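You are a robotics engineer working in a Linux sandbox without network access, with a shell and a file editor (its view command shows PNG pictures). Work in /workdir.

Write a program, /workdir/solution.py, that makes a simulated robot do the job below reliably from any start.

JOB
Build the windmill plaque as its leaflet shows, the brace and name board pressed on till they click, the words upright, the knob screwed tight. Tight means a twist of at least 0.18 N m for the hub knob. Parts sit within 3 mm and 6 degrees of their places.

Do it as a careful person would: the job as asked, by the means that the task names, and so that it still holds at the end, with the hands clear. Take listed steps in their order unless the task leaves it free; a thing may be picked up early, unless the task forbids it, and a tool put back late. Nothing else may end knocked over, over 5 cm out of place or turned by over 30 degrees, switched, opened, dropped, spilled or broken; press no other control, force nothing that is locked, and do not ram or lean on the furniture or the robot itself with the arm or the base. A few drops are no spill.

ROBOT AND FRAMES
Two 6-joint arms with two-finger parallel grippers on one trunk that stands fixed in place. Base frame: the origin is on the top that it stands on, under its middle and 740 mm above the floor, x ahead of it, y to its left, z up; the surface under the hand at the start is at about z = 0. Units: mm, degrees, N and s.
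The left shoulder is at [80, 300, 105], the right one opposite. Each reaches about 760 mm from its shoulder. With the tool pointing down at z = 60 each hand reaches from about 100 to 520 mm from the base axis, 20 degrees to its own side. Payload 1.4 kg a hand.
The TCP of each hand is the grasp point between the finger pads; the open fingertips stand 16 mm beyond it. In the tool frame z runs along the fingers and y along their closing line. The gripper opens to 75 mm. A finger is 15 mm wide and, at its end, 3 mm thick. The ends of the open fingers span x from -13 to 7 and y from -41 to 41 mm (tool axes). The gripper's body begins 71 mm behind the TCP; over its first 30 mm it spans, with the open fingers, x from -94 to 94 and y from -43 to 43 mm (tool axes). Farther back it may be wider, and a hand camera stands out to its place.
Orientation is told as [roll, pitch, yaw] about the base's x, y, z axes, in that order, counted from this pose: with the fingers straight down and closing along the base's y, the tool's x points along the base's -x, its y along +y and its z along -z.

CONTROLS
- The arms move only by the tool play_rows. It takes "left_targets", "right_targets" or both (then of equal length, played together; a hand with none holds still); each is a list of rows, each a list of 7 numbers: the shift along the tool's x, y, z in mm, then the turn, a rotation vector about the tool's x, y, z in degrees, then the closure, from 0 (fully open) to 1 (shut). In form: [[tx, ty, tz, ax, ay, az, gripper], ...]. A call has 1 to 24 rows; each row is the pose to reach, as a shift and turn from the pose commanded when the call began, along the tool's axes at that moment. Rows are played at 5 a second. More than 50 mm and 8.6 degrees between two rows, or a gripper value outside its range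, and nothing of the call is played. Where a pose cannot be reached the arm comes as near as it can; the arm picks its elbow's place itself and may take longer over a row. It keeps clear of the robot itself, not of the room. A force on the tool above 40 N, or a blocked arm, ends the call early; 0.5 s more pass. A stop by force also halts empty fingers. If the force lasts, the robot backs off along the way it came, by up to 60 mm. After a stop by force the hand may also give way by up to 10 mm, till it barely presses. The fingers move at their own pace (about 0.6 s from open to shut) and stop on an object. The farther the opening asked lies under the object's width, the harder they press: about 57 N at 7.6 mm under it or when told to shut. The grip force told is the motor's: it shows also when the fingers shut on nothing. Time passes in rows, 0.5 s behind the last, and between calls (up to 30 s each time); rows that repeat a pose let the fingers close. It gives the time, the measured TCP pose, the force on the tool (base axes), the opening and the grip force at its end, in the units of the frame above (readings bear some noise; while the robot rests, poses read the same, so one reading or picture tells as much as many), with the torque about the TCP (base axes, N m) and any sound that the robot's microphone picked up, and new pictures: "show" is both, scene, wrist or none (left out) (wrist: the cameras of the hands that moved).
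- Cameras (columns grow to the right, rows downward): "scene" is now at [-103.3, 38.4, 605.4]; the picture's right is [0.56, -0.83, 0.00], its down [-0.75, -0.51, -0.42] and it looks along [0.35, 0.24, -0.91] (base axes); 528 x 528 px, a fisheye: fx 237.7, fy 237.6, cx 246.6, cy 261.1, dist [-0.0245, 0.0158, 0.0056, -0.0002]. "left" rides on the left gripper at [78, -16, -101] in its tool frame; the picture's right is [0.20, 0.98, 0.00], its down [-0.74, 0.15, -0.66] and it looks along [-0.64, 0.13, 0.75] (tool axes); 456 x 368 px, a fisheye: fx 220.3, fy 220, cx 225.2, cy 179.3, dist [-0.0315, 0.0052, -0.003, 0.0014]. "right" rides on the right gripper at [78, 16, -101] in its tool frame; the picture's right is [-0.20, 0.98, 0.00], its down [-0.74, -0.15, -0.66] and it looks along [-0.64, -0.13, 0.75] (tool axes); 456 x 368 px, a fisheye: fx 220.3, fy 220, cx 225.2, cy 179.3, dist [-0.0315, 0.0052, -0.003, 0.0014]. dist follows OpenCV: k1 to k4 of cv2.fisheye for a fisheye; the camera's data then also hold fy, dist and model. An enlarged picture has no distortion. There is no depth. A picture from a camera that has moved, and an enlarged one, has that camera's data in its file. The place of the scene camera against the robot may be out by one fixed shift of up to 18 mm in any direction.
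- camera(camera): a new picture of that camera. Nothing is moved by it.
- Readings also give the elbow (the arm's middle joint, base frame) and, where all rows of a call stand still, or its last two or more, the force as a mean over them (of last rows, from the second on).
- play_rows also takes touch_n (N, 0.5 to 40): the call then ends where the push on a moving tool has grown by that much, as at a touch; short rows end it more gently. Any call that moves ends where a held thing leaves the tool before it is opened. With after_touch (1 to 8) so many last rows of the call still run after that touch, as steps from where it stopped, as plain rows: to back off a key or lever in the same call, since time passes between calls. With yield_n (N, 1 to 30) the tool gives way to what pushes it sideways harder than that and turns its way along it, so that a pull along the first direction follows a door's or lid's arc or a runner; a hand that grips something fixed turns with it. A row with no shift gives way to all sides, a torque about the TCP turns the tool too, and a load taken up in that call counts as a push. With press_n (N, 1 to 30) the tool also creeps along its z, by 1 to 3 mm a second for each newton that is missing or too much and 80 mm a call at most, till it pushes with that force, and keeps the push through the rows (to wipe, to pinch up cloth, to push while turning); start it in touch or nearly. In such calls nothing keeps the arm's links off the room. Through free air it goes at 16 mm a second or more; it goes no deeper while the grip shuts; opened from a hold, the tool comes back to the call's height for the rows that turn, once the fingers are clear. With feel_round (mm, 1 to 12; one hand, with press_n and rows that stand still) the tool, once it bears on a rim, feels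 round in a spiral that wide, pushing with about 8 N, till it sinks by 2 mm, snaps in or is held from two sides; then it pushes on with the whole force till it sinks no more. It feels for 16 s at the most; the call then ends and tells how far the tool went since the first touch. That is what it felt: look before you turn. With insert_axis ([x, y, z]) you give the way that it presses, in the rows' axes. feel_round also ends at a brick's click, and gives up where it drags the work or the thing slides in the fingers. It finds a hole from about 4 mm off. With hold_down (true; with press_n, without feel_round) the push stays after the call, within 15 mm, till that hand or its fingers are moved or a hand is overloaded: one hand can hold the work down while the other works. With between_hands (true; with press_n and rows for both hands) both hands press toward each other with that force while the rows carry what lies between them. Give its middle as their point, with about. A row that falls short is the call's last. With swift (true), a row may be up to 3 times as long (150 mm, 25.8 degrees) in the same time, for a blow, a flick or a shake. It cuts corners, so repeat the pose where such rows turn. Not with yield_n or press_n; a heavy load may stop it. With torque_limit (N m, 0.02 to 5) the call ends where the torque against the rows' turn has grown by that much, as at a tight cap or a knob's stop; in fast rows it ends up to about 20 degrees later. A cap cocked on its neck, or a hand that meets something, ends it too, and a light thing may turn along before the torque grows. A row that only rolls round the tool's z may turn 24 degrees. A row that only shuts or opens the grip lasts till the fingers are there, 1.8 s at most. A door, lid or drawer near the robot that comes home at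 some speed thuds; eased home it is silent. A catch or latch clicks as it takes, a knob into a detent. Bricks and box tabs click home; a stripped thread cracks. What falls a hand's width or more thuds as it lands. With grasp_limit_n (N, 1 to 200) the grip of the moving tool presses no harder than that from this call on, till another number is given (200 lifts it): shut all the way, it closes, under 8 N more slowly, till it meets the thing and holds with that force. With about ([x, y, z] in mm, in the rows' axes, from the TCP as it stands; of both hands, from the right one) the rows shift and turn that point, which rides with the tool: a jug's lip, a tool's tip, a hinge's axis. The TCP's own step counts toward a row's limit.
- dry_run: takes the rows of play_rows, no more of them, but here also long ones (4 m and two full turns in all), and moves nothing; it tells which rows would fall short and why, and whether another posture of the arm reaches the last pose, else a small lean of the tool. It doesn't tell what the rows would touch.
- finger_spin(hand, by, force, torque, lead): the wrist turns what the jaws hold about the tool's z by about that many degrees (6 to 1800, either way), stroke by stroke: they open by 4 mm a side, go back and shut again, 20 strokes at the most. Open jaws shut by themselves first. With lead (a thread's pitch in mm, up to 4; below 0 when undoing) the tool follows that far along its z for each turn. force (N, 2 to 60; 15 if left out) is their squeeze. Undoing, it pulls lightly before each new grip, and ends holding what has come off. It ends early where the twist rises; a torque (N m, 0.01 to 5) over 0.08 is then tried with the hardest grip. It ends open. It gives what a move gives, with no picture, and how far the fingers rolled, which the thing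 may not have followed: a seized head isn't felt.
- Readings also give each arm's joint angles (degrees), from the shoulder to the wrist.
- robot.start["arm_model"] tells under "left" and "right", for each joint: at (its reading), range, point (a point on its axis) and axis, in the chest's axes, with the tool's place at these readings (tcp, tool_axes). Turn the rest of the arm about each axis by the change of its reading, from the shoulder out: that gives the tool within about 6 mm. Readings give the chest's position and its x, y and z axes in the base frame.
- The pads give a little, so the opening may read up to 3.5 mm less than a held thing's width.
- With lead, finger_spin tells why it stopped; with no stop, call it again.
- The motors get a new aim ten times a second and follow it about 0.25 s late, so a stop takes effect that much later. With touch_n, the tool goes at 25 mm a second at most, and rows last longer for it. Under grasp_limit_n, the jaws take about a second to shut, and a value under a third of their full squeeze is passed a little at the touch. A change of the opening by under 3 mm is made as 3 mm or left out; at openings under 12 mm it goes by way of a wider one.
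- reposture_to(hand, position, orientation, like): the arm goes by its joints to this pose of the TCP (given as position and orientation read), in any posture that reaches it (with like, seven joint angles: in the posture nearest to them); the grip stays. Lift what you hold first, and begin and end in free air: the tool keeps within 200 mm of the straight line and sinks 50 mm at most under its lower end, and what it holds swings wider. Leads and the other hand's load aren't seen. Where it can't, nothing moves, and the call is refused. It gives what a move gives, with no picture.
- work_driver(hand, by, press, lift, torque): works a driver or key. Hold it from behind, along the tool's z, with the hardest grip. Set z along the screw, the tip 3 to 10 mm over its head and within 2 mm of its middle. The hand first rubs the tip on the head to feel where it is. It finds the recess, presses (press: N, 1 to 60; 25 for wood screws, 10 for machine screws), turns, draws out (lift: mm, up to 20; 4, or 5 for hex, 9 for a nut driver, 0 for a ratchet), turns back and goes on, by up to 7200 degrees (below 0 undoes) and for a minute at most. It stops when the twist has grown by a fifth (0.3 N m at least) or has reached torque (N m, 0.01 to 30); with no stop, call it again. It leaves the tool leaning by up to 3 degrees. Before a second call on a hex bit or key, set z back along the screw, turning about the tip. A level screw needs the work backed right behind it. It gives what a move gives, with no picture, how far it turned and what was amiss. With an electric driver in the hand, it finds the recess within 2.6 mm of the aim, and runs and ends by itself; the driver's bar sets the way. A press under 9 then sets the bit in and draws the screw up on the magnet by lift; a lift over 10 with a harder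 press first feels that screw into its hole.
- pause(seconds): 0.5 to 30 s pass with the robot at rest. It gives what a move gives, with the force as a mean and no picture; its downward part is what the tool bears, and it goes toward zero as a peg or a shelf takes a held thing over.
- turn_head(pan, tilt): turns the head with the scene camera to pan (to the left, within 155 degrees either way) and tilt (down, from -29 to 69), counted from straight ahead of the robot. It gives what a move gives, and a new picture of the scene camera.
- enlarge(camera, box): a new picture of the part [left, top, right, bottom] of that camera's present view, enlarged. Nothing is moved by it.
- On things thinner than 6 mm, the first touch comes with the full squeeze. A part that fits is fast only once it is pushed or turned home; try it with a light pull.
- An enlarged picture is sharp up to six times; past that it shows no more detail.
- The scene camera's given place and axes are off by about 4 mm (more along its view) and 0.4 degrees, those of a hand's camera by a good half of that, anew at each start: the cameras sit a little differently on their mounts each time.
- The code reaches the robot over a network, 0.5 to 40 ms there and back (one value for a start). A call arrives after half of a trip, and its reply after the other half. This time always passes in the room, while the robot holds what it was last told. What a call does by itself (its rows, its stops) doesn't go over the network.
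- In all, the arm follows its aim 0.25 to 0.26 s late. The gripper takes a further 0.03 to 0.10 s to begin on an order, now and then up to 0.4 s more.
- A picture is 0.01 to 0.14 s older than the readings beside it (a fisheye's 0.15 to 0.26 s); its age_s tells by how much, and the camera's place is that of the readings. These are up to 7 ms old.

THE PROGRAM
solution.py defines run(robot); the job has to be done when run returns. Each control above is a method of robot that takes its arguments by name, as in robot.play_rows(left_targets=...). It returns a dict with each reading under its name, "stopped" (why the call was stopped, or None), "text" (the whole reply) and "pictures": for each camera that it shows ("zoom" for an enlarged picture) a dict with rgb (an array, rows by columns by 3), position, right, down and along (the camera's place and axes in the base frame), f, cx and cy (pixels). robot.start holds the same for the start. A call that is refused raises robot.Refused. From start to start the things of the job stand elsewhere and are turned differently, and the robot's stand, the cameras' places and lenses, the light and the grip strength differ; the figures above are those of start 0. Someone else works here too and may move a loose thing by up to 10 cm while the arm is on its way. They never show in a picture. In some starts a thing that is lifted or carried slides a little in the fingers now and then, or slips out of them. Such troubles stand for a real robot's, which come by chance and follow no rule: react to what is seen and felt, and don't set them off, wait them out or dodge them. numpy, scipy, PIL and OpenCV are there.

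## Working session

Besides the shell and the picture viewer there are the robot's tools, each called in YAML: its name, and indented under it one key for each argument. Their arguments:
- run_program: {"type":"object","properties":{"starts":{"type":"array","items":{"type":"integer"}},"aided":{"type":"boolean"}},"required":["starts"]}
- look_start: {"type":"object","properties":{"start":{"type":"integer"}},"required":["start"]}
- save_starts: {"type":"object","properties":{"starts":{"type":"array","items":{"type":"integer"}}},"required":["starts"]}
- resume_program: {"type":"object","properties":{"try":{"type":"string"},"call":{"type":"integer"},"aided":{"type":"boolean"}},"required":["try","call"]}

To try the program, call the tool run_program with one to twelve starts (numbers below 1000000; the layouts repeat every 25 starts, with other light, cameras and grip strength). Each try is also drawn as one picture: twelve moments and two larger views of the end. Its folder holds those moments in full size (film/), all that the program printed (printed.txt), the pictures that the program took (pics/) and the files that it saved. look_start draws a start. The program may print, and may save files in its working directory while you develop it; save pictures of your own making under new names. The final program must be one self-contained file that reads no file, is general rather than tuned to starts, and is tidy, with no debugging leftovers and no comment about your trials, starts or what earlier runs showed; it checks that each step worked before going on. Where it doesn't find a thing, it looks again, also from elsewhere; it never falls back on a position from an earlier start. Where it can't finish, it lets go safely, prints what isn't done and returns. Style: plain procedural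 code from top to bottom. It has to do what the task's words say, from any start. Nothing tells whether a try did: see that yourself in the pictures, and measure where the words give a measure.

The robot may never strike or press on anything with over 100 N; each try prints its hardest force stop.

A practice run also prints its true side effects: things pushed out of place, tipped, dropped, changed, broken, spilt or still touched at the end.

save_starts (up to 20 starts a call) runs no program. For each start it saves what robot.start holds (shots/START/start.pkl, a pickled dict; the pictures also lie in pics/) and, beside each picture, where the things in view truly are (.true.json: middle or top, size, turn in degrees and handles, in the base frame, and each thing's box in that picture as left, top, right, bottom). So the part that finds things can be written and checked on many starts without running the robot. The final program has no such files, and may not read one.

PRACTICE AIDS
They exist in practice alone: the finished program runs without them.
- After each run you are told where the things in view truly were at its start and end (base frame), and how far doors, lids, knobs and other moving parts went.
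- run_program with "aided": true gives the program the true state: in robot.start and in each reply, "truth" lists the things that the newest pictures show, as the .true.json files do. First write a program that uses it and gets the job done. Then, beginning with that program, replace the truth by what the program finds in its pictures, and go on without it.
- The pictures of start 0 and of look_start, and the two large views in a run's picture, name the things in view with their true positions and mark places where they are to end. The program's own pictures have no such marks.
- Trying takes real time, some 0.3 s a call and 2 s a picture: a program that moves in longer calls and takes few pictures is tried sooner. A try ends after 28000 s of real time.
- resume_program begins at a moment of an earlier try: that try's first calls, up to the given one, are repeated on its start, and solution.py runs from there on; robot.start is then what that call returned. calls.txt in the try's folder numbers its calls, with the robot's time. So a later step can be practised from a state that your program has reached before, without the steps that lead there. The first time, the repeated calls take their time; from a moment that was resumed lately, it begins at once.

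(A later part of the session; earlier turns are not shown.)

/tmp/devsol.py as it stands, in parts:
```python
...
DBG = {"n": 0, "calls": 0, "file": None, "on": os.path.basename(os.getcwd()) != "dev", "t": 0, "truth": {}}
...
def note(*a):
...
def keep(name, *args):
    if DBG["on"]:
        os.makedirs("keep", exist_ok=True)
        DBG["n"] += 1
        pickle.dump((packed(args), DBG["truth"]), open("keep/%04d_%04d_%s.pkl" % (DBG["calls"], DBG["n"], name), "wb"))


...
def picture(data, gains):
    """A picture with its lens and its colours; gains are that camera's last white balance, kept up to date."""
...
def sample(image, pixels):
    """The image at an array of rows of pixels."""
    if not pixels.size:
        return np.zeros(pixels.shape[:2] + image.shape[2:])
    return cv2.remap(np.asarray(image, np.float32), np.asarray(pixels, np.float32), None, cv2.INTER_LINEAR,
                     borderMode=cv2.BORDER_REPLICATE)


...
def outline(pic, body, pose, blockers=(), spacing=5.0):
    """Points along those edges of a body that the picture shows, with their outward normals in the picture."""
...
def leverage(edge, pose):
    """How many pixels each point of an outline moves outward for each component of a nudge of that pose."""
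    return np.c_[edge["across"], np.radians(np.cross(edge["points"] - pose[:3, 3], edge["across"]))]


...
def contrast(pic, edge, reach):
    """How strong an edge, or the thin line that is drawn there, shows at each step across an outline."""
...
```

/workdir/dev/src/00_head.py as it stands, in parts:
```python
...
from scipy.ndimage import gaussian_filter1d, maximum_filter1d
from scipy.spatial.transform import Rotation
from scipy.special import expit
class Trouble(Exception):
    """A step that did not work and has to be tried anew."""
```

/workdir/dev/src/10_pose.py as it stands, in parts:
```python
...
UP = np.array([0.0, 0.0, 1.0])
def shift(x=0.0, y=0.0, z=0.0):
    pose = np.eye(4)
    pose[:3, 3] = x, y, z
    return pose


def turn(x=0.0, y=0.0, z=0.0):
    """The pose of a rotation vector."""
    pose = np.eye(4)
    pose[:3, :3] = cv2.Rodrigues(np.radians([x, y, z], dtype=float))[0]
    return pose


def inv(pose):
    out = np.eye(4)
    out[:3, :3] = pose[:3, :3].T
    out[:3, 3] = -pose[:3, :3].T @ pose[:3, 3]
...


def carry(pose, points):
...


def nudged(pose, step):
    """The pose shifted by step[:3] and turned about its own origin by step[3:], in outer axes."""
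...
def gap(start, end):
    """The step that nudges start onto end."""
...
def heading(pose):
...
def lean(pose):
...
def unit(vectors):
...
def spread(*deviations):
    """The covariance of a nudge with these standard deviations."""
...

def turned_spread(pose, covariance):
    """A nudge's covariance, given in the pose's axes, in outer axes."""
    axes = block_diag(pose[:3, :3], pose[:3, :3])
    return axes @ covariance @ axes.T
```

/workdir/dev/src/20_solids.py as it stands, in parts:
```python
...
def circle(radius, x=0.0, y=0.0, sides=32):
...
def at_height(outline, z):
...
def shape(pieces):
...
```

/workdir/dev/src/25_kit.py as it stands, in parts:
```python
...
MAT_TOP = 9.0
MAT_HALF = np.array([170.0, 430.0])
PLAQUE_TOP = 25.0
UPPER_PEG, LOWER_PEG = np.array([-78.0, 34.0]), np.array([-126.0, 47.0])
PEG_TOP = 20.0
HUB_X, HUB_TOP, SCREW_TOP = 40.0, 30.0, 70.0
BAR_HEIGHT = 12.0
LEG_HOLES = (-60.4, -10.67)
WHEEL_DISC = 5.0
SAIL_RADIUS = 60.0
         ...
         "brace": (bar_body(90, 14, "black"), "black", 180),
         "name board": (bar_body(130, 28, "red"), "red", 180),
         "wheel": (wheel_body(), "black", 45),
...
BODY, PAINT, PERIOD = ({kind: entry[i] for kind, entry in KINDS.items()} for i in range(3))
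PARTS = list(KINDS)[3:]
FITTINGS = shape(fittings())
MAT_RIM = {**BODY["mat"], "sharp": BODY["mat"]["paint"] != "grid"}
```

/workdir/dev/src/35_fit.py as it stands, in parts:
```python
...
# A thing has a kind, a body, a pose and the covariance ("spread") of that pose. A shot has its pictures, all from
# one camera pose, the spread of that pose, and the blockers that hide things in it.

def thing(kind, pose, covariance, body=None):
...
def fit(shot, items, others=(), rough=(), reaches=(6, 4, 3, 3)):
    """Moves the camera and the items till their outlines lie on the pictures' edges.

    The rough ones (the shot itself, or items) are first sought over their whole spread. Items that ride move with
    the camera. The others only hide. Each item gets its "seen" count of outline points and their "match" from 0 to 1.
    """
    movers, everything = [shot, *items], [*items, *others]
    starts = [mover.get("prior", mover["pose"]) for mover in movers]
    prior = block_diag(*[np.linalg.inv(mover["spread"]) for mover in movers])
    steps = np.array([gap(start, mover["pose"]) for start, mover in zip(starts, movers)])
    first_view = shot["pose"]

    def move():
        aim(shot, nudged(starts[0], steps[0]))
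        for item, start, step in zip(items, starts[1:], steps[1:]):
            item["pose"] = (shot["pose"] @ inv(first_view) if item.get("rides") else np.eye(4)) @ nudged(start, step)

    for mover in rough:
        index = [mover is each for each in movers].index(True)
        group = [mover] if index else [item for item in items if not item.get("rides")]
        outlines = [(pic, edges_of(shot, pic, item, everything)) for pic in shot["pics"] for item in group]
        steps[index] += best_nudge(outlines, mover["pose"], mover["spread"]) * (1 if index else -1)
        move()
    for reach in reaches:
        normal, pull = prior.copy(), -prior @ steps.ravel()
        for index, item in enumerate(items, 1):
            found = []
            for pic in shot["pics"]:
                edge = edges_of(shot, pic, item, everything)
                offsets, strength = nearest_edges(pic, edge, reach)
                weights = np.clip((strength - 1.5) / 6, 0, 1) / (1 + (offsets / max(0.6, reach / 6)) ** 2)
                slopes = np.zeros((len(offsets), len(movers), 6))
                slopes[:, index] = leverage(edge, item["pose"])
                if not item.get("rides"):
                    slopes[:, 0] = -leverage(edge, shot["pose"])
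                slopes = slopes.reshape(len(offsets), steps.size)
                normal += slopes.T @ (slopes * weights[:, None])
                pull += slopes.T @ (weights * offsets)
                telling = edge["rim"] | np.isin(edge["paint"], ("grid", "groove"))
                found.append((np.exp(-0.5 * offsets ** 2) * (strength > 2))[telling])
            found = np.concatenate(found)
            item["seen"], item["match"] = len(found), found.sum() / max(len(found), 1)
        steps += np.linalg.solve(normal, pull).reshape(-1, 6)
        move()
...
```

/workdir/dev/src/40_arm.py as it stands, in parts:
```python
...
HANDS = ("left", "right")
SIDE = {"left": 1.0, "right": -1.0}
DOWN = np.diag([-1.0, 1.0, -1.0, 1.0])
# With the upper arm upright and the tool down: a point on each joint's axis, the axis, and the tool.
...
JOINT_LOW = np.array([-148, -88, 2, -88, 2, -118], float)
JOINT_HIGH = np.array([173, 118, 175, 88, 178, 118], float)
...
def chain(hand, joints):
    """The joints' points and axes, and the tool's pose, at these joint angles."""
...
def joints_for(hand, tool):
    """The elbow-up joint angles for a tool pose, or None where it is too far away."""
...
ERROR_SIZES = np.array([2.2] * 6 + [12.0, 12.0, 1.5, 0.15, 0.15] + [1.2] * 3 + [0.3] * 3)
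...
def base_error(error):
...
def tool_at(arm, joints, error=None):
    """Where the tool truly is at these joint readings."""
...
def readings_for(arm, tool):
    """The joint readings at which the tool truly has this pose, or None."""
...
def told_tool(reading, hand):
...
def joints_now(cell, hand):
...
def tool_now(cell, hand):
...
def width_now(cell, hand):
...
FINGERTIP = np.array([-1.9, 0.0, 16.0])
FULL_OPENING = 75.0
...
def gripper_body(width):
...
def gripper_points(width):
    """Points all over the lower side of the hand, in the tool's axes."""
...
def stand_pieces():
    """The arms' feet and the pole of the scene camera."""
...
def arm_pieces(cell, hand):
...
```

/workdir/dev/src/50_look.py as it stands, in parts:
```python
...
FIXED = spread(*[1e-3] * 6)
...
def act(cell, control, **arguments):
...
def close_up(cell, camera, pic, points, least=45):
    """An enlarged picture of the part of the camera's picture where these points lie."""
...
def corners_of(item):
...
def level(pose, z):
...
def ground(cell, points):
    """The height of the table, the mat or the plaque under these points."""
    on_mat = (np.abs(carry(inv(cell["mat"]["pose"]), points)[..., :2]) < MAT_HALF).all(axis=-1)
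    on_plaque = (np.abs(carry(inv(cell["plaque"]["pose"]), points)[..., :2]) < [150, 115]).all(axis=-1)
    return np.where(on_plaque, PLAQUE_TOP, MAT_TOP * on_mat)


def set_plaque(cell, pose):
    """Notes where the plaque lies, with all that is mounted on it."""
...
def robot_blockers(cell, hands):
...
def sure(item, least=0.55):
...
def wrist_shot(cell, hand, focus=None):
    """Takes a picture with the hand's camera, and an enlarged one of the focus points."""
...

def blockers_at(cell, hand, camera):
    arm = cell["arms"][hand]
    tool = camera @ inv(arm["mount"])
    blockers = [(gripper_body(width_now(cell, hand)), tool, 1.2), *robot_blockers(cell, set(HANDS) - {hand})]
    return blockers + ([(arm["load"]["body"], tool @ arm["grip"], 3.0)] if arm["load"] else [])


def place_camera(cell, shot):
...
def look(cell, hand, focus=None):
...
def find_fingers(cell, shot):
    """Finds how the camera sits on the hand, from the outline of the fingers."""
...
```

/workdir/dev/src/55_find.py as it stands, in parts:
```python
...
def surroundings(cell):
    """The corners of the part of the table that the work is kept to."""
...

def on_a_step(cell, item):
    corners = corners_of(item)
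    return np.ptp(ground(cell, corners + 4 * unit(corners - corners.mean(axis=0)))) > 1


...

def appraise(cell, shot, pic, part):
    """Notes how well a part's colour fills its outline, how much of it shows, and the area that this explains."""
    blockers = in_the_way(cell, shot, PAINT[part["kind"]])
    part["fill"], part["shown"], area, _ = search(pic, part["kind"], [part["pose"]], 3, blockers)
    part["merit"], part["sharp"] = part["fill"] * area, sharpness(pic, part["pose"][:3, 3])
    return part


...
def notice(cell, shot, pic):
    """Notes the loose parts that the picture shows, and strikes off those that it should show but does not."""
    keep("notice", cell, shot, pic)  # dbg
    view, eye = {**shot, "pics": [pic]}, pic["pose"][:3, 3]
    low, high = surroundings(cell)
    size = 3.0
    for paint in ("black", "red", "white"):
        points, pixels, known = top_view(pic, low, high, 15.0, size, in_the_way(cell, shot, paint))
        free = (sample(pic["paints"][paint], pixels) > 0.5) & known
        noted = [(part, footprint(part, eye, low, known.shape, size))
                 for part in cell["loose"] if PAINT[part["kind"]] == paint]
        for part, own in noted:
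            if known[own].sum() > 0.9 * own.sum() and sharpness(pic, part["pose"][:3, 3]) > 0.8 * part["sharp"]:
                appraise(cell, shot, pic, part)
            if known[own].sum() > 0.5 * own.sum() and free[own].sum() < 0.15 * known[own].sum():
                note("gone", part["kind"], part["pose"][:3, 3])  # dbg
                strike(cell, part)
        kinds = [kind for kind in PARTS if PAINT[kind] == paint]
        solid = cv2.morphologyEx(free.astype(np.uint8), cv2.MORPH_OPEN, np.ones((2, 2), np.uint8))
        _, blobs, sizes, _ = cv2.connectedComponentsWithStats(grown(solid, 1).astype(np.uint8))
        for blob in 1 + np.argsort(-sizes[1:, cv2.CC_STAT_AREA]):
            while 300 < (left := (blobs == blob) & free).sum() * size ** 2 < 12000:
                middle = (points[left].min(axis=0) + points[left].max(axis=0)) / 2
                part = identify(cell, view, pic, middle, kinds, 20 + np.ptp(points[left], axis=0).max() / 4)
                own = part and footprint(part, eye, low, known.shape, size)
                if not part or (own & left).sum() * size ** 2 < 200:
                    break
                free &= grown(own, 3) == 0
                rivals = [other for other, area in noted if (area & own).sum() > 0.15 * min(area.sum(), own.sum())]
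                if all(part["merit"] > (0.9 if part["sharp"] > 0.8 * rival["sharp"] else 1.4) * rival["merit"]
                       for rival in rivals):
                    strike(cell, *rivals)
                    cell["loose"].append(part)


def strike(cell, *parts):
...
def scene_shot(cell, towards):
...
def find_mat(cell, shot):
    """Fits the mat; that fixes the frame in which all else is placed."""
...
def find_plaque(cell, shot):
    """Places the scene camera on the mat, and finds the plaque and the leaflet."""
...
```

```bash
. /workdir/dev/rc; python3 - <<'E'
p='src/10_pose.py';t=open(p).read()
a=t.index('def turned_spread(')
t=t[:a]+'''def spread_about(pivot, covariance, pose):
    """The covariance of a nudge of the pose, from that of a nudge about the pivot and in its axes."""
    slopes = block_diag(pivot[:3, :3], pivot[:3, :3])
    slopes[:3, 3:] = np.radians(np.cross(pivot[:3, :3].T, pose[:3, 3] - pivot[:3, 3]).T)
    return slopes @ covariance @ slopes.T


'''
open(p,'w').write(t)

p='src/20_solids.py';t=open(p).read()
t+='''def skin(body, spacing=7.0):
    """Points spread over the edges of a body."""
    shares = np.linspace(0, 1, 24)[:, None, None]
    points = (body["edges"][:, 0] * (1 - shares) + body["edges"][:, 1] * shares).reshape(-1, 3)
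    points = points[np.argsort(points[:, 2], kind="stable")]
    return points[np.unique(np.floor(points / spacing), axis=0, return_index=True)[1]]


def distance(points, body, pose, most=30.0):
    """How near the points come to a body, if nearer than the most that matters."""
    points = carry(inv(pose), points)
    rows, solids = np.nonzero(cdist(points, body["centres"]) < body["radii"] + most)
    planes = body["planes"][solids]
    return (np.einsum("nkj,nj->nk", planes[..., :3], points[rows]) - planes[..., 3]).max(axis=1).min(initial=most)


'''
open(p,'w').write(t)
p='src/00_head.py';t=open(p).read()
t=t.replace('from scipy.spatial.transform','from scipy.spatial.distance import cdist\nfrom scipy.spatial.transform')
open(p,'w').write(t)
p='src/25_kit.py';t=open(p).read()
t=t.replace('FITTINGS = shape','SKIN = {kind: skin(BODY[kind]) for kind in PARTS}\nFITTINGS = shape')
if not t.endswith('\n\n\n'): t=t.rstrip()+'\n\n\n'
open(p,'w').write(t)

p='src/35_fit.py';t=open(p).read()
t=t.replace('''    The rough ones (the shot itself, or items) are first sought over their whole spread. Items that ride move with
    the camera. The others only hide. Each item gets its "seen" count of outline points and their "match" from 0 to 1.
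''','''    The rough ones (the shot itself, or items) are first sought over their whole spread. The others only hide.
    Each item gets its "seen" count of outline points and their "match" from 0 to 1.
''')
t=t.replace('    first_view = shot["pose"]\n','')
t=t.replace('item["pose"] = (shot["pose"] @ inv(first_view) if item.get("rides") else np.eye(4)) @ nudged(start, step)','item["pose"] = nudged(start, step)')
t=t.replace('[item for item in items if not item.get("rides")]','items')
t=t.replace('''                slopes[:, index] = leverage(edge, item["pose"])
                if not item.get("rides"):
                    slopes[:, 0] = -leverage(edge, shot["pose"])
''','''                slopes[:, 0], slopes[:, index] = -leverage(edge, shot["pose"]), leverage(edge, item["pose"])
''')
t=t.rstrip()+'\n\n\n'
open(p,'w').write(t)

p='src/55_find.py';t=open(p).read()
a=t.index('def on_a_step(');b=t.index('def appraise(')
t=t[:a]+'''def on_a_step(cell, kind, pose, margin=4.0):
    points = carry(pose, SKIN[kind])
    return np.ptp(ground(cell, points + margin * unit(points - points.mean(axis=0)))) > 1


def ways_to_lie(cell, kind, pose):
    """How a part may lie about this pose: level, or tipped over the edge of the mat or the plaque that it is on."""
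    pose = level(pose, ground(cell, pose[:3, 3]))
    if not on_a_step(cell, kind, pose):
        return [thing(kind, pose, spread(2.5, 2.5, 0.3, 0.5, 0.5, 4))]
    heights = ground(cell, carry(pose, 1.2 * SKIN[kind]))
    board, half = (cell["plaque"], PLAQUE_HALF) if heights.max() > MAT_TOP else (cell["mat"], MAT_HALF)
    place = carry(inv(board["pose"]), pose[:3, 3])
    axis = np.argmax(np.abs(place[:2]) - half)
    outward = np.sign(place[axis]) * board["pose"][:3, axis]
    top = level(pose, board["pose"][2, 3])
    hinge = shift(*top[:3, 3] + (half[axis] - abs(place[axis])) * outward)
    parts = [thing(kind, level(pose, z), spread(3, 3, 0.3, 0.5, 0.5, 4)) for z in np.unique(heights)]
    for angle in (6, 12, 22, 32, 42):
        tipped = hinge @ turn(*angle * np.cross(UP, outward)) @ inv(hinge) @ top
        sunk = heights.min() - carry(tipped, SKIN[kind])[:, 2].min()
        if abs(sunk) < 5:
            parts.append(thing(kind, shift(z=sunk) @ tipped, spread(3, 3, 1.5, 4, 4, 4)))
    return parts


def fit_lying(cell, shot, kind, pose, others):
    """A part fitted from a rough pose."""
    trials = ways_to_lie(cell, kind, pose)
    for trial in trials:
        fit({**shot, "spread": FIXED}, [trial], others, [trial])
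    return max(trials, key=lambda trial: trial["match"] - 0.04 * (lean(trial["pose"]) > 2))


'''+t[b:]
t=t.replace('''        free = (sample(pic["paints"][paint], pixels) > 0.5) & known
''','''        free = (sample(pic["paints"][paint], pixels) > 0.5) & known
        cell["unseen"][paint] = np.where(known, 0.0, cell["unseen"][paint])
''')
t=t.replace('''                if not part or (own & left).sum() * size ** 2 < 200:
                    break
''','''                if not part or (own & left).sum() * size ** 2 < 200:
                    cell["unseen"][paint][left] = 20.0
                    break
''')
open(p,'w').write(t)
p='src/25_kit.py';t=open(p).read()
t=t.replace('PLAQUE_TOP = 25.0\n','PLAQUE_TOP = 25.0\nPLAQUE_HALF = np.array([150.0, 115.0])\n')
open(p,'w').write(t)
p='src/50_look.py';t=open(p).read()
t=t.replace('< [150, 115])','< PLAQUE_HALF)')
t=t.replace('''def blockers_at(cell, hand, camera):
    arm = cell["arms"][hand]
    tool = camera @ inv(arm["mount"])
    blockers = [(gripper_body(width_now(cell, hand)), tool, 1.2), *robot_blockers(cell, set(HANDS) - {hand})]
    return blockers + ([(arm["load"]["body"], tool @ arm["grip"], 3.0)] if arm["load"] else [])
''','''def blockers_at(cell, hand, camera):
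    """The hand, the rest of the robot, and last what the hand holds."""
    arm = cell["arms"][hand]
    tool = camera @ inv(arm["mount"])
    blockers = [(gripper_body(width_now(cell, hand)), tool, 1.2), *robot_blockers(cell, [OTHER[hand]])]
    return blockers + ([(BODY[arm["load"]], tool @ arm["grip"], 2.0)] if arm["load"] else [])
''')
t=t.rstrip()+'\n\n\n'
open(p,'w').write(t)
p='src/40_arm.py';t=open(p).read()
t=t.replace('DOWN = np.diag','OTHER = {"left": "right", "right": "left"}\nDOWN = np.diag')
t=t.rstrip()+'\n\n\n'
open(p,'w').write(t)
E
cat > src/60_move.py <<'E'
# ---------------------------------------------------------------- moving

def play(cell, hand, poses, free=True, **options):
    """Plays poses as the readings should tell them. A move through free air shows how the arm trails its command."""
    arm = cell["arms"][hand]
    for first in range(0, len(poses), 20):
        targets = [nudged(pose, arm["lag"]) for pose in poses[first:first + 20]]
        steps = [gap(np.eye(4), inv(arm["command"]) @ target) for target in targets]
        rows = [[*step.tolist(), arm["closure"]] for step in steps]
        reply = act(cell, "play_rows", **{hand + "_targets": rows}, **options)
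        arm["command"] = targets[-1]
        if reply["stopped"] or "press_n" in options:
            note("stopped", reply["stopped"], reply["text"][:300].replace("\n", " | "))  # dbg
            arm["command"] = nudged(told_tool(reply, hand), arm["lag"])
            if free:
                raise Trouble(f"the {hand} arm was stopped")
            return reply
    if free:
        news = gap(told_tool(reply, hand), arm["command"]) - arm["lag"]
        travelled = np.linalg.norm(gap(poses[0], poses[-1]) * [1, 1, 1, 3, 3, 3])
        arm["lag"] = arm["lag"] + news * (1.0 if np.linalg.norm(news[:3]) > 3 else min(0.35 + travelled / 120, 1.0))
        note("lag", hand, arm["lag"], news, len(poses))  # dbg
    return reply


def aimed_at(arm):
    """The readings that the present command should lead to."""
    return nudged(arm["command"], -arm["lag"])


def told_for(arm, tool):
    joints = readings_for(arm, tool)
    if joints is None:
        raise Trouble(f"the {arm['hand']} arm does not reach")
    return chain(arm["hand"], joints)[2]


def line(start, end, stride):
    step = gap(start, end)
    count = math.ceil(max(np.linalg.norm(step[:3]) / stride, np.linalg.norm(step[3:]) / 5, 1))
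    return [nudged(start, step * (i + 1) / count) for i in range(count)]


def glide(cell, hand, tool, stride=15.0, free=True, **options):
    """Moves the tool straight to a true pose."""
    arm = cell["arms"][hand]
    poses = line(aimed_at(arm), told_for(arm, tool), stride)
    return play(cell, hand, poses + poses[-1:], free, **options)


def settle(cell, hand, tool, within=1.2, tries=4):
    for _ in range(tries):
        glide(cell, hand, tool)
        miss = gap(tool_now(cell, hand), tool)
        if np.linalg.norm(miss * [1, 1, 0.7, 1, 1, 1]) < within:
            return
    if np.linalg.norm(miss) > 5:
        raise Trouble(f"the {hand} arm does not get there")


def set_fingers(cell, hand, opening):
    arm = cell["arms"][hand]
    arm["closure"] = float(np.clip(1 - opening / FULL_OPENING, 0, 1))
    return play(cell, hand, [aimed_at(arm)] * 3, free=False)


def reach(arm, tool, margin=0.0):
    """The joint readings for a true pose, if they keep this margin to their limits."""
    joints = readings_for(arm, tool)
    if joints is not None and (joints > JOINT_LOW + margin).all() and (joints < JOINT_HIGH - margin).all():
        return joints
    return None


def outward(hand, point):
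    return unit((np.asarray(point) - [60.0, 300.0 * SIDE[hand], 0.0]) * [1, 1, 0])


def leaning_out(arm, tool, most=45):
    """The pose itself, or else the nearest one within reach that points farther out; None if there is none."""
    way = outward(arm["hand"], tool[:3, 3])
    for angle in range(0, most + 1, 3):
        pose = nudged(tool, angle * np.r_[-0.7 * way, np.cross(way, UP)])
        if reach(arm, pose, 1.0) is not None:
            return pose
    return None


def obstacles(cell, hand, but=()):
    things = [cell["plaque"], cell["leaflet"], *cell["mounted"], *cell["loose"]]
    robot = shape(stand_pieces() + arm_pieces(cell, OTHER[hand]))
    return [(robot, np.eye(4)), *[(item["body"], item["pose"]) for item in things
                                  if not any(item is other for other in but)]]


def clearance(cell, points, solids, most=30.0):
    """How near points come to the solids, and to the border of the room that is known to be free."""
    low, high = surroundings(cell)
    border = min((points[:, 1] - low[1]).min() + 50, (high[0] - points[:, 0]).min() + 90)
    return min(border, *[distance(points, body, pose, most) for body, pose in solids])


def swept_points(cell, hand, joints):
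    """Points all over the hand, its load and the elbow at these joint readings."""
    arm = cell["arms"][hand]
    points = gripper_points(max(width_now(cell, hand), FULL_OPENING * (1 - arm["closure"])))
    if arm["load"]:
        points = np.vstack([points, carry(arm["grip"], SKIN[arm["load"]])])
    elbow = carry(base_error(arm["error"]), chain(hand, joints + arm["error"][:6])[0][2])
    return np.vstack([carry(tool_at(arm, joints), points), elbow + at_height(circle(75, sides=8), 0)])


def joint_path(hand, stops, stride=30.0):
    """Joint angles along straight lines between the stops, at most a row apart."""
    path = [stops[0]]
    for start, end in zip(stops, stops[1:]):
        poses = [chain(hand, joints)[2] for joints in np.linspace(start, end, 7)]
        steps = np.array([gap(*pair) for pair in zip(poses, poses[1:])])
        longest = max(np.linalg.norm(steps[:, :3], axis=1).max() / stride, np.linalg.norm(steps[:, 3:], axis=1).max() / 7)
        path += list(np.linspace(start, end, math.ceil(6 * longest + 0.01) + 1)[1:])
    return path


def route(cell, hand, start, end):
    """The stops of the lowest path between two sets of joint readings that keeps clear of everything."""
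    arm, solids = cell["arms"][hand], obstacles(cell, hand)

    def room(joints):
        points = swept_points(cell, hand, joints)
        return min(clearance(cell, points, solids, 18.0), (points[:, 2] - ground(cell, points)).min() - 12)

    def raised(joints, height, pull):
        tool = tool_at(arm, joints)
        way = outward(hand, tool[:3, 3])
        radius = (tool[:2, 3] - [60.0, 300.0 * SIDE[hand]]) @ way[:2]
        pose = leaning_out(arm, shift(*height * UP + pull * (260 - radius) * way) @ tool)
        return joints if pose is None else readings_for(arm, pose)

    wanted = min(15.0, room(start) - 1, room(end) - 1)
    rise = tool_at(arm, end)[2, 3] - tool_at(arm, start)[2, 3]
    routes = []
    for height, pull in ((None, 0), (0, 0), (25, 0), (50, 0), (80, 0), (50, 1), (110, 0), (110, 1)):
        stops = [start, end]
        if height is not None:
            heights = height + max(rise, 0), height + max(-rise, 0)
            stops[1:1] = [raised(start, heights[0], 0), raised(start, heights[0], pull),
                          raised(end, heights[1], pull), raised(end, heights[1], 0)]
        routes.append((min(room(joints) for joints in joint_path(hand, stops, 18.0)), stops))
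        if routes[-1][0] >= wanted:
            break
    least, stops = max(routes, key=lambda entry: entry[0])
    note("route", hand, len(routes), least, wanted)  # dbg
    if least < min(wanted, 4.0) - 2:
        raise Trouble(f"the {hand} arm has no free way")
    return stops


def follow(cell, hand, stops):
    stops = [stops[0]] + [end for start, end in zip(stops, stops[1:]) if np.abs(end - start).max() > 0.01]
    poses = [chain(hand, joints)[2] for joints in joint_path(hand, stops)]
    play(cell, hand, poses[1:] + poses[-1:] * 2)


def joints_aimed_at(cell, hand):
    joints = joints_for(hand, aimed_at(cell["arms"][hand]))
    return joints_now(cell, hand) if joints is None else joints


def travel(cell, hand, tool):
    """Takes the tool to a true pose, over what is in between; the other arm makes room first."""
    rest(cell, OTHER[hand])
    arm = cell["arms"][hand]
    end = None if tool is None else reach(arm, tool)
    if end is None:
        raise Trouble(f"the {hand} arm does not reach")
    arm["resting"] = False
    follow(cell, hand, route(cell, hand, joints_aimed_at(cell, hand), end))


def resting_joints(hand):
    swing = 15.0 if hand == "left" else -10.0
    return joints_for(hand, shift(60.0, 300.0 * SIDE[hand], 160.0) @ turn(z=swing) @ shift(190.0) @ DOWN)


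def rest(cell, hand):
    arm = cell["arms"][hand]
    if not arm["resting"]:
        stops = joints_aimed_at(cell, hand), resting_joints(hand)
        follow(cell, hand, route(cell, hand, *stops) if "plaque" in cell else stops)
        arm["resting"] = True


E
cat > src/65_plan.py <<'E'
# ---------------------------------------------------------------- planning grips
#
# A grip is the pose of a part in the tool's axes.

# For each kind: its width, the fingertips' height over its bottom, and the (x, heading, cost) of each hold on it.
ROUND = [(0.0, yaw, 0.0) for yaw in range(0, 360, 30)]
SAIL_HOLDS = [(-22.0, 0.0, 0.0), (-13.0, 180.0, 6.0)]
HOLDS = {"leg": (14.0, 2.0, [(-30.0, 0.0, 0.0), (-30.0, 180.0, 3.0)]),
         "brace": (14.0, 2.0, [(0.0, 0.0, 0.0), (0.0, 180.0, 0.0)]),
         "name board": (28.0, 2.0, [(0.0, 0.0, 0.0), (0.0, 180.0, 0.0)]),
         "wheel": (55.0, 6.5, [(0.0, yaw + 22.5, 0.0) for yaw in range(0, 360, 45)]),
         "red sail": (10.0, 2.0, SAIL_HOLDS), "silver sail": (10.0, 2.0, SAIL_HOLDS),
         "cover": (56.0, 2.0, ROUND), "knob": (28.0, 4.0, ROUND)}
HOVER = 50.0


def grips_for(kind):
    """All (cost, grip): the tool may slant about the fingers' closing line, and lean a little across it."""
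    _, height, holds = HOLDS[kind]
    grips = []
    for (x, yaw, cost), slant, tip in itertools.product(holds, (0, 12, -12, 24, -24, 32, -32), (0, 7, -7)):
        lift = 6.4 * abs(math.sin(math.radians(slant))) + (HOLDS[kind][0] / 2 + 8) * abs(math.sin(math.radians(tip)))
        tool = shift(x, 0, height + lift) @ turn(z=yaw) @ DOWN @ turn(y=slant) @ turn(x=tip) @ shift(*-FINGERTIP)
        grips.append((cost + slant ** 2 / 60 + 3.0 * abs(tip), inv(tool)))
    return sorted(grips, key=lambda entry: entry[0])


GRIPS = {kind: grips_for(kind) for kind in PARTS}


def over(arm, tool, height=HOVER):
    """The pose from which the tool comes down to this one."""
    return leaning_out(arm, shift(*height * unit(UP - tool[:3, 2])) @ tool, 24)


def effort(arm, tool, headroom=0.0):
    """What it costs to bring the tool to a pose and this far above it: more near the joints' limits."""
    poses = [tool, shift(z=headroom) @ tool] if headroom else [tool]
    joints = [reach(arm, pose, 2.5) for pose in poses]
    if any(each is None for each in joints):
        return math.inf
    margins = np.minimum(JOINT_HIGH - joints, joints - JOINT_LOW).min(axis=0)
    return (np.maximum(12 - margins, 0) ** 2).sum() / 8 + abs(joints[0][5]) / 60


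def crowding(cell, hand, kind, tool, solids):
    """What it costs that the opened hand comes near other things on its last way down."""
    above = over(cell["arms"][hand], tool)
    if above is None:
        return math.inf
    opening = HOLDS[kind][0] + 12
    points = gripper_points(opening)
    fingers, rest_of_hand = points[points[:, 2] > -20], points[points[:, 2] <= -20]
    poses = [tool, *line(tool, above, 17.0)]
    near = clearance(cell, np.vstack([carry(pose, fingers) for pose in poses]), solids, 8.0)
    bulk = np.vstack([carry(pose, rest_of_hand) for pose in poses])
    screw = carry(cell["plaque"]["pose"], [[HUB_X, 0.0, SCREW_TOP]])
    tips = carry(tool, fingers)
    near = min(near, clearance(cell, bulk, solids, 14.0) - 6, distance(screw, gripper_body(opening), tool) - 3,
               (bulk[:, 2] - ground(cell, bulk)).min() - 10)
    sunk = max(0.0, (ground(cell, tips) + 1.0 - tips[:, 2]).max())
    return math.inf if near < -1 or sunk > 5 else max(0.0, 4 - near) ** 2 + 2 * sunk


def grip_costs(cell, hand, kind, pose, headroom=0.0):
    return np.array([effort(cell["arms"][hand], pose @ inv(grip), headroom) for _, grip in GRIPS[kind]])


def cheapest(cell, kind, options, limit=math.inf):
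    """The cheapest of the options (cost, hand, grip's number, poses of the part, details) once crowding counts."""
    best = limit, None
    for option in sorted(options, key=lambda option: option[0]):
        cost, hand, number, stays = option[:4]
        if cost >= best[0]:
            break
        for pose, solids in stays:
            cost += crowding(cell, hand, kind, pose @ inv(GRIPS[kind][number][1]), solids) if cost < best[0] else 0
        if cost < best[0]:
            best = cost, option
    return best


def direct_plan(cell, part, seats):
    """(cost, hand, grip, seat) for the best way to take a part straight to one of the seats."""
    kind, options = part["kind"], []
    own = np.array([cost for cost, _ in GRIPS[kind]])
    for hand in HANDS:
        solids = obstacles(cell, hand, [part])
        costs = own + grip_costs(cell, hand, kind, part["pose"]) + part["failed"][hand]
        if kind == "knob":
            costs[own > 0] = math.inf
        for seat in seats if np.isfinite(costs).any() else ():
            pose = cell["plaque"]["pose"] @ seat
            total = costs + grip_costs(cell, hand, kind, pose, LEAD[kind] + 8)
            options += [(cost, hand, number, [(part["pose"], solids), (pose, solids)], seat)
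                        for number, cost in enumerate(total)]
    cost, option = cheapest(cell, kind, options)
    return (cost, option[1], GRIPS[kind][option[2]][1], option[4]) if option else (math.inf, None, None, None)


def free_spots(cell, part):
    """Level poses between the arms in which the part could be put down with room around it, the best first."""
    kind, solids, spots = part["kind"], obstacles(cell, "left", [part])[1:], []
    stand = (shape(stand_pieces()), np.eye(4))
    middle = cell["plaque"]["pose"][1, 3] / 4
    for x, y in itertools.product(range(100, 460, 30), range(-360, 361, 30)):
        spot = shift(x, y, ground(cell, np.array([x, y, 0.0])))
        cost = math.hypot(x - 220, y - middle) / 40 + 2 * (spot[2, 3] < 1)
        if spot[2, 3] <= MAT_TOP:
            spots.append((cost, spot))
    for cost, spot in sorted(spots, key=lambda entry: entry[0]):
        for yaw in range(0, 360 if PERIOD[kind] > 90 else 1, 30):
            pose = spot @ turn(z=yaw)
            if (not on_a_step(cell, kind, pose, 14.0)
                    and clearance(cell, carry(pose, SKIN[kind]), [stand, *solids], 20.0) > 16):
                yield cost, pose


def relay_plan(cell, part, seats):
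    """(cost, hand, grip, spot) for the best way to put a part where a hand can take it on to one of the seats."""
    kind, plaque = part["kind"], cell["plaque"]["pose"]
    own = np.array([cost for cost, _ in GRIPS[kind]])
    picks, places = [], []
    for hand in HANDS:
        solids = obstacles(cell, hand, [part])
        first = own + grip_costs(cell, hand, kind, part["pose"]) + part["failed"][hand]
        last = own + np.min([grip_costs(cell, hand, kind, plaque @ seat, LEAD[kind] + 8) for seat in seats], axis=0)
        for number in np.argsort(first)[:12]:
            if math.isfinite(first[number]):
                grip = GRIPS[kind][number][1]
                picks.append((first[number] + crowding(cell, hand, kind, part["pose"] @ inv(grip), solids), hand, grip))
        places += [(last[number], hand, GRIPS[kind][number][1]) for number in np.argsort(last)[:8]]
    picks, places = (sorted(entries, key=lambda entry: entry[0])[:8] for entries in (picks, places))
    best = math.inf, None, None, None
    for spot_cost, pose in free_spots(cell, part) if picks else ():
        if spot_cost + picks[0][0] + places[0][0] + 3 >= best[0]:
            break
        chosen = [min(((cost + effort(cell["arms"][hand], pose @ inv(grip), 20.0), hand, grip)
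                       for cost, hand, grip in entries), key=lambda entry: entry[0]) for entries in (picks, places)]
        cost = spot_cost + chosen[0][0] + chosen[1][0]
        for _, hand, grip in chosen:
            if cost < best[0]:
                cost += crowding(cell, hand, kind, pose @ inv(grip), obstacles(cell, hand, [part]))
        if cost < best[0]:
            best = cost, chosen[0][1], chosen[0][2], pose
    return best


E
cat > src/70_hand.py <<'E'
# ---------------------------------------------------------------- handling parts

def lookout(cell, hand, target):
    """A pose from which the hand's camera has a free view of a point on the table, or None."""
    arm, way = cell["arms"][hand], outward(hand, target)
    swing = math.degrees(math.atan2(way[1], way[0]))
    solids = obstacles(cell, hand)
    for away, pitch in itertools.product((150, 200, 260), (0, 15, 30, 45)):
        tool = shift(*target) @ turn(z=swing) @ turn(y=-pitch) @ shift(z=away) @ DOWN
        if tool[2, 3] > 130 and reach(arm, tool, 3.0) is not None:
            if clearance(cell, swept_points(cell, hand, reach(arm, tool)), solids) > 25:
                return tool
    return None


def survey_from(cell, hand, tool):
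    cell["arms"][hand]["closure"] = 0.0
    travel(cell, hand, tool)
    shot = look(cell, hand)
    notice(cell, shot, shot["pics"][0])


def survey(cell):
    """Looks over the table with the scene camera, the arms drawn back."""
    for hand in HANDS:
        rest(cell, hand)
    if "mat" not in cell:
        find_mat(cell, scene_shot(cell, [330.0, 0.0]))
    middle = cell["mat"]["pose"][:3, 3]
    shot = scene_shot(cell, middle)
    wide = shot["pics"][0]
    for y in (0, -330, 330):
        shot["pics"].append(close_up(cell, "scene", wide, [middle + [-70, y, 0]], 105))
    tiles = shot["pics"][1:]
    shot["pics"] = shot["pics"][:2]
    find_plaque(cell, shot)
    for tile in tiles:
        notice(cell, shot, {**tile, "pose": shot["pose"]})


def get_bearings(cell, hand):
    """Finds the camera's place on the hand, and the arm's error."""
    target = cell["plaque"]["pose"][:3, 3]
    for pull in (0, 60, 120, 180, 240):
        tool = lookout(cell, hand, target - pull * outward(hand, target))
        if tool is not None:
            break
    cell["arms"][hand]["closure"] = 0.0
    travel(cell, hand, tool)
    shot = wrist_shot(cell, hand)
    mount = cell["arms"][hand]["mount"]
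    tips = carry(shot["pose"] @ inv(mount), [[0, -42, 16], [0, 42, 16], [-30, 0, -20]])
    shot["pics"].append(close_up(cell, hand, shot["pics"][0], tips))
    find_fingers(cell, shot)
    shot = look(cell, hand)
    notice(cell, shot, shot["pics"][0])


def hunt(cell, kind):
    """Looks at the places that are unseen or unexplained, till a part of this kind is found."""
    paint, low = PAINT[kind], surroundings(cell)[0]
    for attempt in range(30):
        if any(part["kind"] == kind for part in cell["loose"]):
            return
        interest = cv2.GaussianBlur(cell["unseen"][paint].astype(np.float32), (0, 0), 14)
        if interest.max() < 0.12:
            cell["unseen"][paint][:] = 1.0
            survey(cell)
            continue
        row, column = np.unravel_index(interest.argmax(), interest.shape)
        target = np.r_[low + 3.0 * np.array([row, column]), MAT_TOP]
        note("hunt", kind, target, float(interest.max()))  # dbg
        for hand in HANDS if target[1] > 0 else HANDS[::-1]:
            tool = lookout(cell, hand, target)
            if tool is not None:
                survey_from(cell, hand, tool)
                break
        cell["unseen"][paint][max(row - 25, 0):row + 26, max(column - 25, 0):column + 26] = 0.0
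    raise Trouble(f"no {kind} is to be found")


def marks(shot, part):
    """How plainly the holes of a part show in the shot's last picture, and how many of their points are in view."""
    pic = shot["pics"][-1]
    edge = outline(pic, part["body"], part["pose"], shot["blockers"], 2.0)
    holes = edge["paint"] == "hole"
    return np.minimum(contrast(pic, edge, 2)[holes].max(axis=1), 8.0).sum() / max(holes.sum(), 1), holes.sum()


def lettering(shot, part):
    """How like the leaflet's words the name board's face is."""
    return 0.0, 100


def set_facing(shot, part):
    """Tells which way round a part lies where its outline does not: by its holes or by its words."""
    kind = part["kind"]
    if kind in ("leg", "wheel", "name board"):
        other = {**part, "pose": part["pose"] @ turn(z=PERIOD[kind])}
        scores = [(lettering if kind == "name board" else marks)(shot, each) for each in (part, other)]
        note("facing", kind, scores)  # dbg
        if scores[1][0] > scores[0][0]:
            part["pose"] = other["pose"]


def examine(cell, hand, part):
    """Looks closely at a part. Gives its pose as the hand has to go for it; raises Trouble if it is not there."""
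    shot = look(cell, hand, corners_of(part))
    keep("examine", cell, shot, part)  # dbg
    kind, before = part["kind"], part["pose"]
    if "examined" not in part:
        notice(cell, shot, shot["pics"][0])
        near = [other for other in cell["loose"]
                if other["kind"] == kind and math.dist(other["pose"][:3, 3], before[:3, 3]) < 25]
        if not near:
            raise Trouble(f"the {kind} is not where it was seen")
        strike(cell, near[0])
        cell["loose"].append(part)
        others = [cell["plaque"], *cell["mounted"]]
        part.update(fit_lying(cell, shot, kind, near[0]["pose"], others))
    seen = {**shot, "pics": [dict(pic) for pic in shot["pics"]]}
    tipped = lean(part["pose"]) > 2
    part["spread"] = spread(2, 2, 1.5, 3, 3, 2) if tipped else spread(2, 2, 0.3, 0.3, 0.3, 2)
    fit(seen, [part], [cell["plaque"], *cell["mounted"]], [part])
    note("examined", kind, part["pose"][:3, 3], heading(part["pose"]), lean(part["pose"]), part["seen"], part["match"], gap(shot["pose"], seen["pose"]))  # dbg
    if not sure(part, 0.5):
        strike(cell, part)
        raise Trouble(f"the {kind} is not where it was seen")
    if "examined" not in part:
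        set_facing(seen, part)
    part["examined"] = True
    return shot["pose"] @ inv(seen["pose"]) @ part["pose"]


def pad_frame(grip):
    return shift(*FINGERTIP + [0, 0, -5])


def see_load(cell, hand, shot):
    """Finds how the part sits in the fingers."""
    keep("see_load", cell, shot)  # dbg
    arm = cell["arms"][hand]
    kind, tool = arm["load"], shot["pose"] @ inv(arm["mount"])
    view = {**shot, "spread": FIXED, "blockers": shot["blockers"][:-1]}
    pads, trials = tool @ pad_frame(arm["grip"]), []
    for doubt in (spread(1.0, 0.5, 0.7, 1.0, 1.2, 1.0), spread(6, 1, 4, 5, 9, 3)):
        pose = tool @ arm["first grip"]
        trials.append(thing(kind, pose, spread_about(pads, doubt, pose)))
        fit(view, trials[-1:], rough=trials[-1:])
        if sure(trials[-1], 0.8):
            break
    load = max(trials, key=lambda trial: trial["match"] + 0.08 * (trial is trials[0]))
    note("load", kind, [(t["seen"], round(t["match"], 2)) for t in trials], gap(arm["first grip"], inv(tool) @ load["pose"]))  # dbg
    if not sure(load, 0.4):
        raise Trouble(f"the {kind} does not sit in the fingers")
    arm["grip"] = inv(tool) @ load["pose"]
    if load is not trials[0]:
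        arm["first grip"] = arm["grip"]


def check_held(cell, hand):
    arm = cell["arms"][hand]
    if not -6 < width_now(cell, hand) - HOLDS[arm["load"]][0] < 4:
        kind, arm["load"] = arm["load"], None
        raise Trouble(f"the {kind} is not in the {hand} hand")


def pick(cell, hand, part, grip):
    """Takes a part that has been examined, and lifts it a little."""
    arm, kind = cell["arms"][hand], part["kind"]
    glide(cell, hand, over(arm, part["pose"] @ inv(grip), 25.0))
    pose = examine(cell, hand, part)
    tool = pose @ inv(grip)
    points = carry(tool, gripper_points(HOLDS[kind][0] + 12))
    tool = shift(z=max(0.0, (ground(cell, points) + 1.0 - points[:, 2]).max())) @ tool
    arm["closure"] = 1 - (HOLDS[kind][0] + 14) / FULL_OPENING
    settle(cell, hand, over(arm, tool, 15.0), 2.0)
    settle(cell, hand, tool)
    offset = gap(grip, inv(tool_now(cell, hand)) @ pose)
    set_fingers(cell, hand, 0.0)
    strike(cell, part)
    arm["load"] = kind
    arm["grip"] = arm["first grip"] = nudged(grip, offset * [1, 0, 1, 0, 1, kind == "wheel"])
    note("picked", kind, offset, width_now(cell, hand))  # dbg
    check_held(cell, hand)
    glide(cell, hand, leaning_out(arm, shift(z=35) @ tool), 10.0)
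    check_held(cell, hand)


def let_go(cell, hand):
    """Opens the fingers a little and draws them back; gives the part as it was left."""
    arm = cell["arms"][hand]
    part = thing(arm["load"], tool_now(cell, hand) @ arm["grip"], spread(1.5, 1.5, 1.5, 2, 2, 2))
    tool = tool_now(cell, hand)
    glide(cell, hand, tool, free=False)
    set_fingers(cell, hand, HOLDS[arm["load"]][0] + 11)
    arm["load"] = None
    glide(cell, hand, over(arm, tool, 22.0), 8.0)
    arm["closure"] = 0.0
    glide(cell, hand, over(arm, tool))
    return part


def put_down(cell, hand, spot):
    arm = cell["arms"][hand]
    travel(cell, hand, over(arm, spot @ inv(arm["grip"]), 40.0))
    check_held(cell, hand)
    see_load(cell, hand, look(cell, hand))
    settle(cell, hand, shift(z=8) @ spot @ inv(arm["grip"]), 2.0)
    glide(cell, hand, shift(z=-1.0) @ spot @ inv(arm["grip"]), 5.0, free=False)
    part = let_go(cell, hand)
    part.update(pose=spot, merit=0.0, sharp=0.0, relayed=True)
    cell["loose"].append(part)


E
cat > src/80_task.py <<'E'
# ---------------------------------------------------------------- building

# How far above its seat each kind first meets what it goes on.
LEAD = {"leg": PEG_TOP, "brace": PEG_TOP - BAR_HEIGHT, "name board": PEG_TOP - BAR_HEIGHT,
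        "wheel": SCREW_TOP - HUB_TOP, "red sail": 11.0, "silver sail": 11.0, "cover": 23.0, "knob": 12.0}


def leg_seat(side):
    way = UPPER_PEG - LOWER_PEG
    yaw = side * math.degrees(math.atan2(way[1], way[0]))
    return shift(LOWER_PEG[0], side * LOWER_PEG[1]) @ turn(z=yaw) @ shift(-LEG_HOLES[0])


def sail_seat(angle):
    return shift(HUB_X, 0, HUB_TOP + WHEEL_DISC) @ turn(z=angle) @ shift(SAIL_RADIUS)


# The leaflet's steps: the kind, and for each part of it the seats that it may take, in the plaque's axes.
STEPS = [("leg", [[leg_seat(1)], [leg_seat(-1)]]),
         ("brace", [[shift(UPPER_PEG[0], 0, BAR_HEIGHT) @ turn(z=yaw) for yaw in (90, -90)]]),
         ("name board", [[shift(LOWER_PEG[0], 0, BAR_HEIGHT) @ turn(z=-90)]]),
         ("wheel", [[shift(HUB_X, 0, HUB_TOP) @ turn(z=yaw) for yaw in range(0, 360, 90)]]),
         ("red sail", [[sail_seat(angle)] for angle in range(0, 360, 90)]),
         ("silver sail", [[sail_seat(angle)] for angle in range(45, 360, 90)]),
         ("cover", [[shift(HUB_X, 0, 47.0) @ turn(z=yaw) for yaw in range(0, 360, 60)]]),
         ("knob", [[shift(HUB_X, 0, 58.0) @ turn(z=yaw) for yaw in range(0, 360, 60)]])]
FOCUS = {"leg": [[-75, 0, 0], [0, 0, 0]], "brace": [[-45, 0, 0], [45, 0, 0]], "name board": [[-65, 0, 0], [65, 0, 0]],
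         "wheel": [[-30, -30, 0], [30, 30, 0], [30, -30, 0], [-30, 30, 0]],
         "red sail": [[-80, 0, 0], [45, 0, 0]], "silver sail": [[-80, 0, 0], [45, 0, 0]],
         "cover": [[-30, -30, 0], [30, 30, 0], [30, -30, 0], [-30, 30, 0]], "knob": [[0, 0, -20], [0, 0, 30]]}


def sight(cell, hand, seat):
    """Looks at the load and its seat; gives the tool's pose at which the load is home."""
    arm = cell["arms"][hand]
    check_held(cell, hand)
    points = [carry(pose, FOCUS[arm["load"]]) for pose in (tool_now(cell, hand) @ arm["grip"], cell["plaque"]["pose"] @ seat)]
    shot = look(cell, hand, np.vstack(points))
    see_load(cell, hand, shot)
    note("off seat", gap(seat, inv(cell["plaque"]["pose"]) @ shot["pose"] @ inv(arm["mount"]) @ arm["grip"]))  # dbg
    return cell["plaque"]["pose"] @ seat @ inv(arm["grip"])


def height_over(cell, hand, home):
    arm = cell["arms"][hand]
    return (tool_now(cell, hand) @ arm["grip"])[2, 3] - (home @ arm["grip"])[2, 3]


def insert(cell, hand, seat):
    arm, kind = cell["arms"][hand], cell["arms"][hand]["load"]
    lead = LEAD[kind]
    home = cell["plaque"]["pose"] @ seat @ inv(arm["grip"])
    travel(cell, hand, leaning_out(arm, shift(z=lead + 22) @ home))
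    home = sight(cell, hand, seat)
    for attempt in range(4):
        glide(cell, hand, shift(z=lead + 5) @ home)
        home = sight(cell, hand, seat)
        settle(cell, hand, shift(z=lead + 2.5) @ home, 0.9)
        for height in [*np.arange(lead - 4, 1, -6), -2]:
            reply = glide(cell, hand, shift(z=height) @ home, 3.0, free=False)
            note("down", height, gap(home, tool_now(cell, hand)), reply[hand + "_force"], reply.get("sound"))  # dbg
            if height_over(cell, hand, home) > max(height, 0) + 2.5:
                break
        sight(cell, hand, seat)
        if height_over(cell, hand, home) < 3:
            break
    if kind in ("brace", "name board"):
        for depth in (5, 8, 11, 14):
            reply = glide(cell, hand, shift(z=-depth) @ home, 3.0, free=False)
            note("press", depth, gap(home, tool_now(cell, hand)), reply[hand + "_force"], reply["text"][-200:])  # dbg
    if kind == "knob":
        reply = act(cell, "finger_spin", hand=hand, by=1800, force=15, torque=0.25, lead=2)
        note(reply["text"])
    part = let_go(cell, hand)
    part.update(pose=cell["plaque"]["pose"] @ seat)
    shot = look(cell, hand, corners_of(part))
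    keep("verify", cell, shot, part)  # dbg
    fit({**shot, "spread": FIXED}, [part], [cell["plaque"], *cell["mounted"]], [part])
    note("verify", kind, part["seen"], part["match"], gap(seat, inv(cell["plaque"]["pose"]) @ part["pose"]))  # dbg
    cell["mounted"].append({**part, "seat": seat})
    set_plaque(cell, cell["plaque"]["pose"])


def choose(cell, kind, seats):
    """The part to take next, the hand, the grip, and the seat or else the spot to take it to."""
    plans = []
    parts = [part for part in cell["loose"] if part["kind"] == kind]
    for part in parts:
        part.setdefault("failed", {hand: 0.0 for hand in HANDS})
        cost, hand, grip, seat = direct_plan(cell, part, seats)
        if kind == "knob" and on_a_step(cell, kind, part["pose"]):
            cost = math.inf
        plans.append((cost - 6 * ("examined" in part) - 8 * ("relayed" in part), part, hand, grip, seat, None))
    for part in parts:
        if min(plan[0] for plan in plans) > 15:
            cost, hand, grip, spot = relay_plan(cell, part, seats)
            plans.append((cost + 12 - 6 * ("examined" in part) + 20 * ("relayed" in part), part, hand, grip, None, spot))
    plan = min(plans, key=lambda plan: plan[0])
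    note("plan", kind, [round(p[0], 1) for p in plans], plan[1]["pose"][:3, 3], plan[2], "relay" if plan[4] is None else "direct")  # dbg
    if not math.isfinite(plan[0]):
        raise Trouble(f"no hand gets at the {kind}")
    return plan[1:]


def advance(cell, kind, places):
    """Takes one step towards filling one of the places with a part of this kind."""
    hunt(cell, kind)
    part, hand, grip, seat, spot = choose(cell, kind, [seat for place in places for seat in place])
    arm = cell["arms"][hand]
    arm["closure"] = 0.0
    travel(cell, hand, over(arm, part["pose"] @ inv(grip)))
    if "examined" not in part:
        examine(cell, hand, part)
        return
    pick(cell, hand, part, grip)
    if seat is None:
        put_down(cell, hand, spot)
    else:
        insert(cell, hand, seat)
        places[:] = [place for place in places if not any(each is seat for each in place)]


def new_cell(robot):
    cell = {"robot": robot, "reading": robot.start, "gains": {name: np.ones(3) for name in (*HANDS, "scene")},
            "mounted": [], "loose": [], "arms": {}, "unseen": {paint: 1.0 for paint in ("black", "red", "white")}}
    for hand in HANDS:
        tool = told_tool(robot.start, hand)
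        camera = picture(robot.start["pictures"][hand], cell["gains"][hand])["pose"]
        cell["arms"][hand] = {"hand": hand, "error": np.zeros(len(ERROR_SIZES)), "spread": np.diag(ERROR_SIZES ** 2),
                              "mount": inv(tool) @ camera, "mount spread": spread(2.5, 2.5, 2.5, 0.25, 0.25, 0.25),
                              "looked from": tool, "command": tool, "lag": np.zeros(6), "closure": 0.0,
                              "load": None, "resting": False}
    return cell


def run(robot):
    cell = new_cell(robot)
    survey(cell)
    for hand in HANDS:
        get_bearings(cell, hand)
    for kind, places in STEPS[:DBG.get("steps", 9)]:
        places = list(places)
        for attempt in range(10 * len(places)):
            if not places:
                break
            try:
                advance(cell, kind, places)
            except Trouble as trouble:
                note("TROUBLE", trouble)
                if any(cell["arms"][hand]["load"] for hand in HANDS):
                    return
    for hand in HANDS:
        rest(cell, hand)
E
python3 -c "
from env import *
print({k:len(v) for k,v in SKIN.items()},{k:len(v) for k,v in GRIPS.items()})"
```

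```text
{'leg': 99, 'brace': 66, 'name board': 96, 'wheel': 420, 'red sail': 79, 'silver sail': 79, 'cover': 66, 'knob': 62} {'leg': 42, 'brace': 42, 'name board': 42, 'wheel': 168, 'red sail': 42, 'silver sail': 42, 'cover': 252, 'knob': 252}
```

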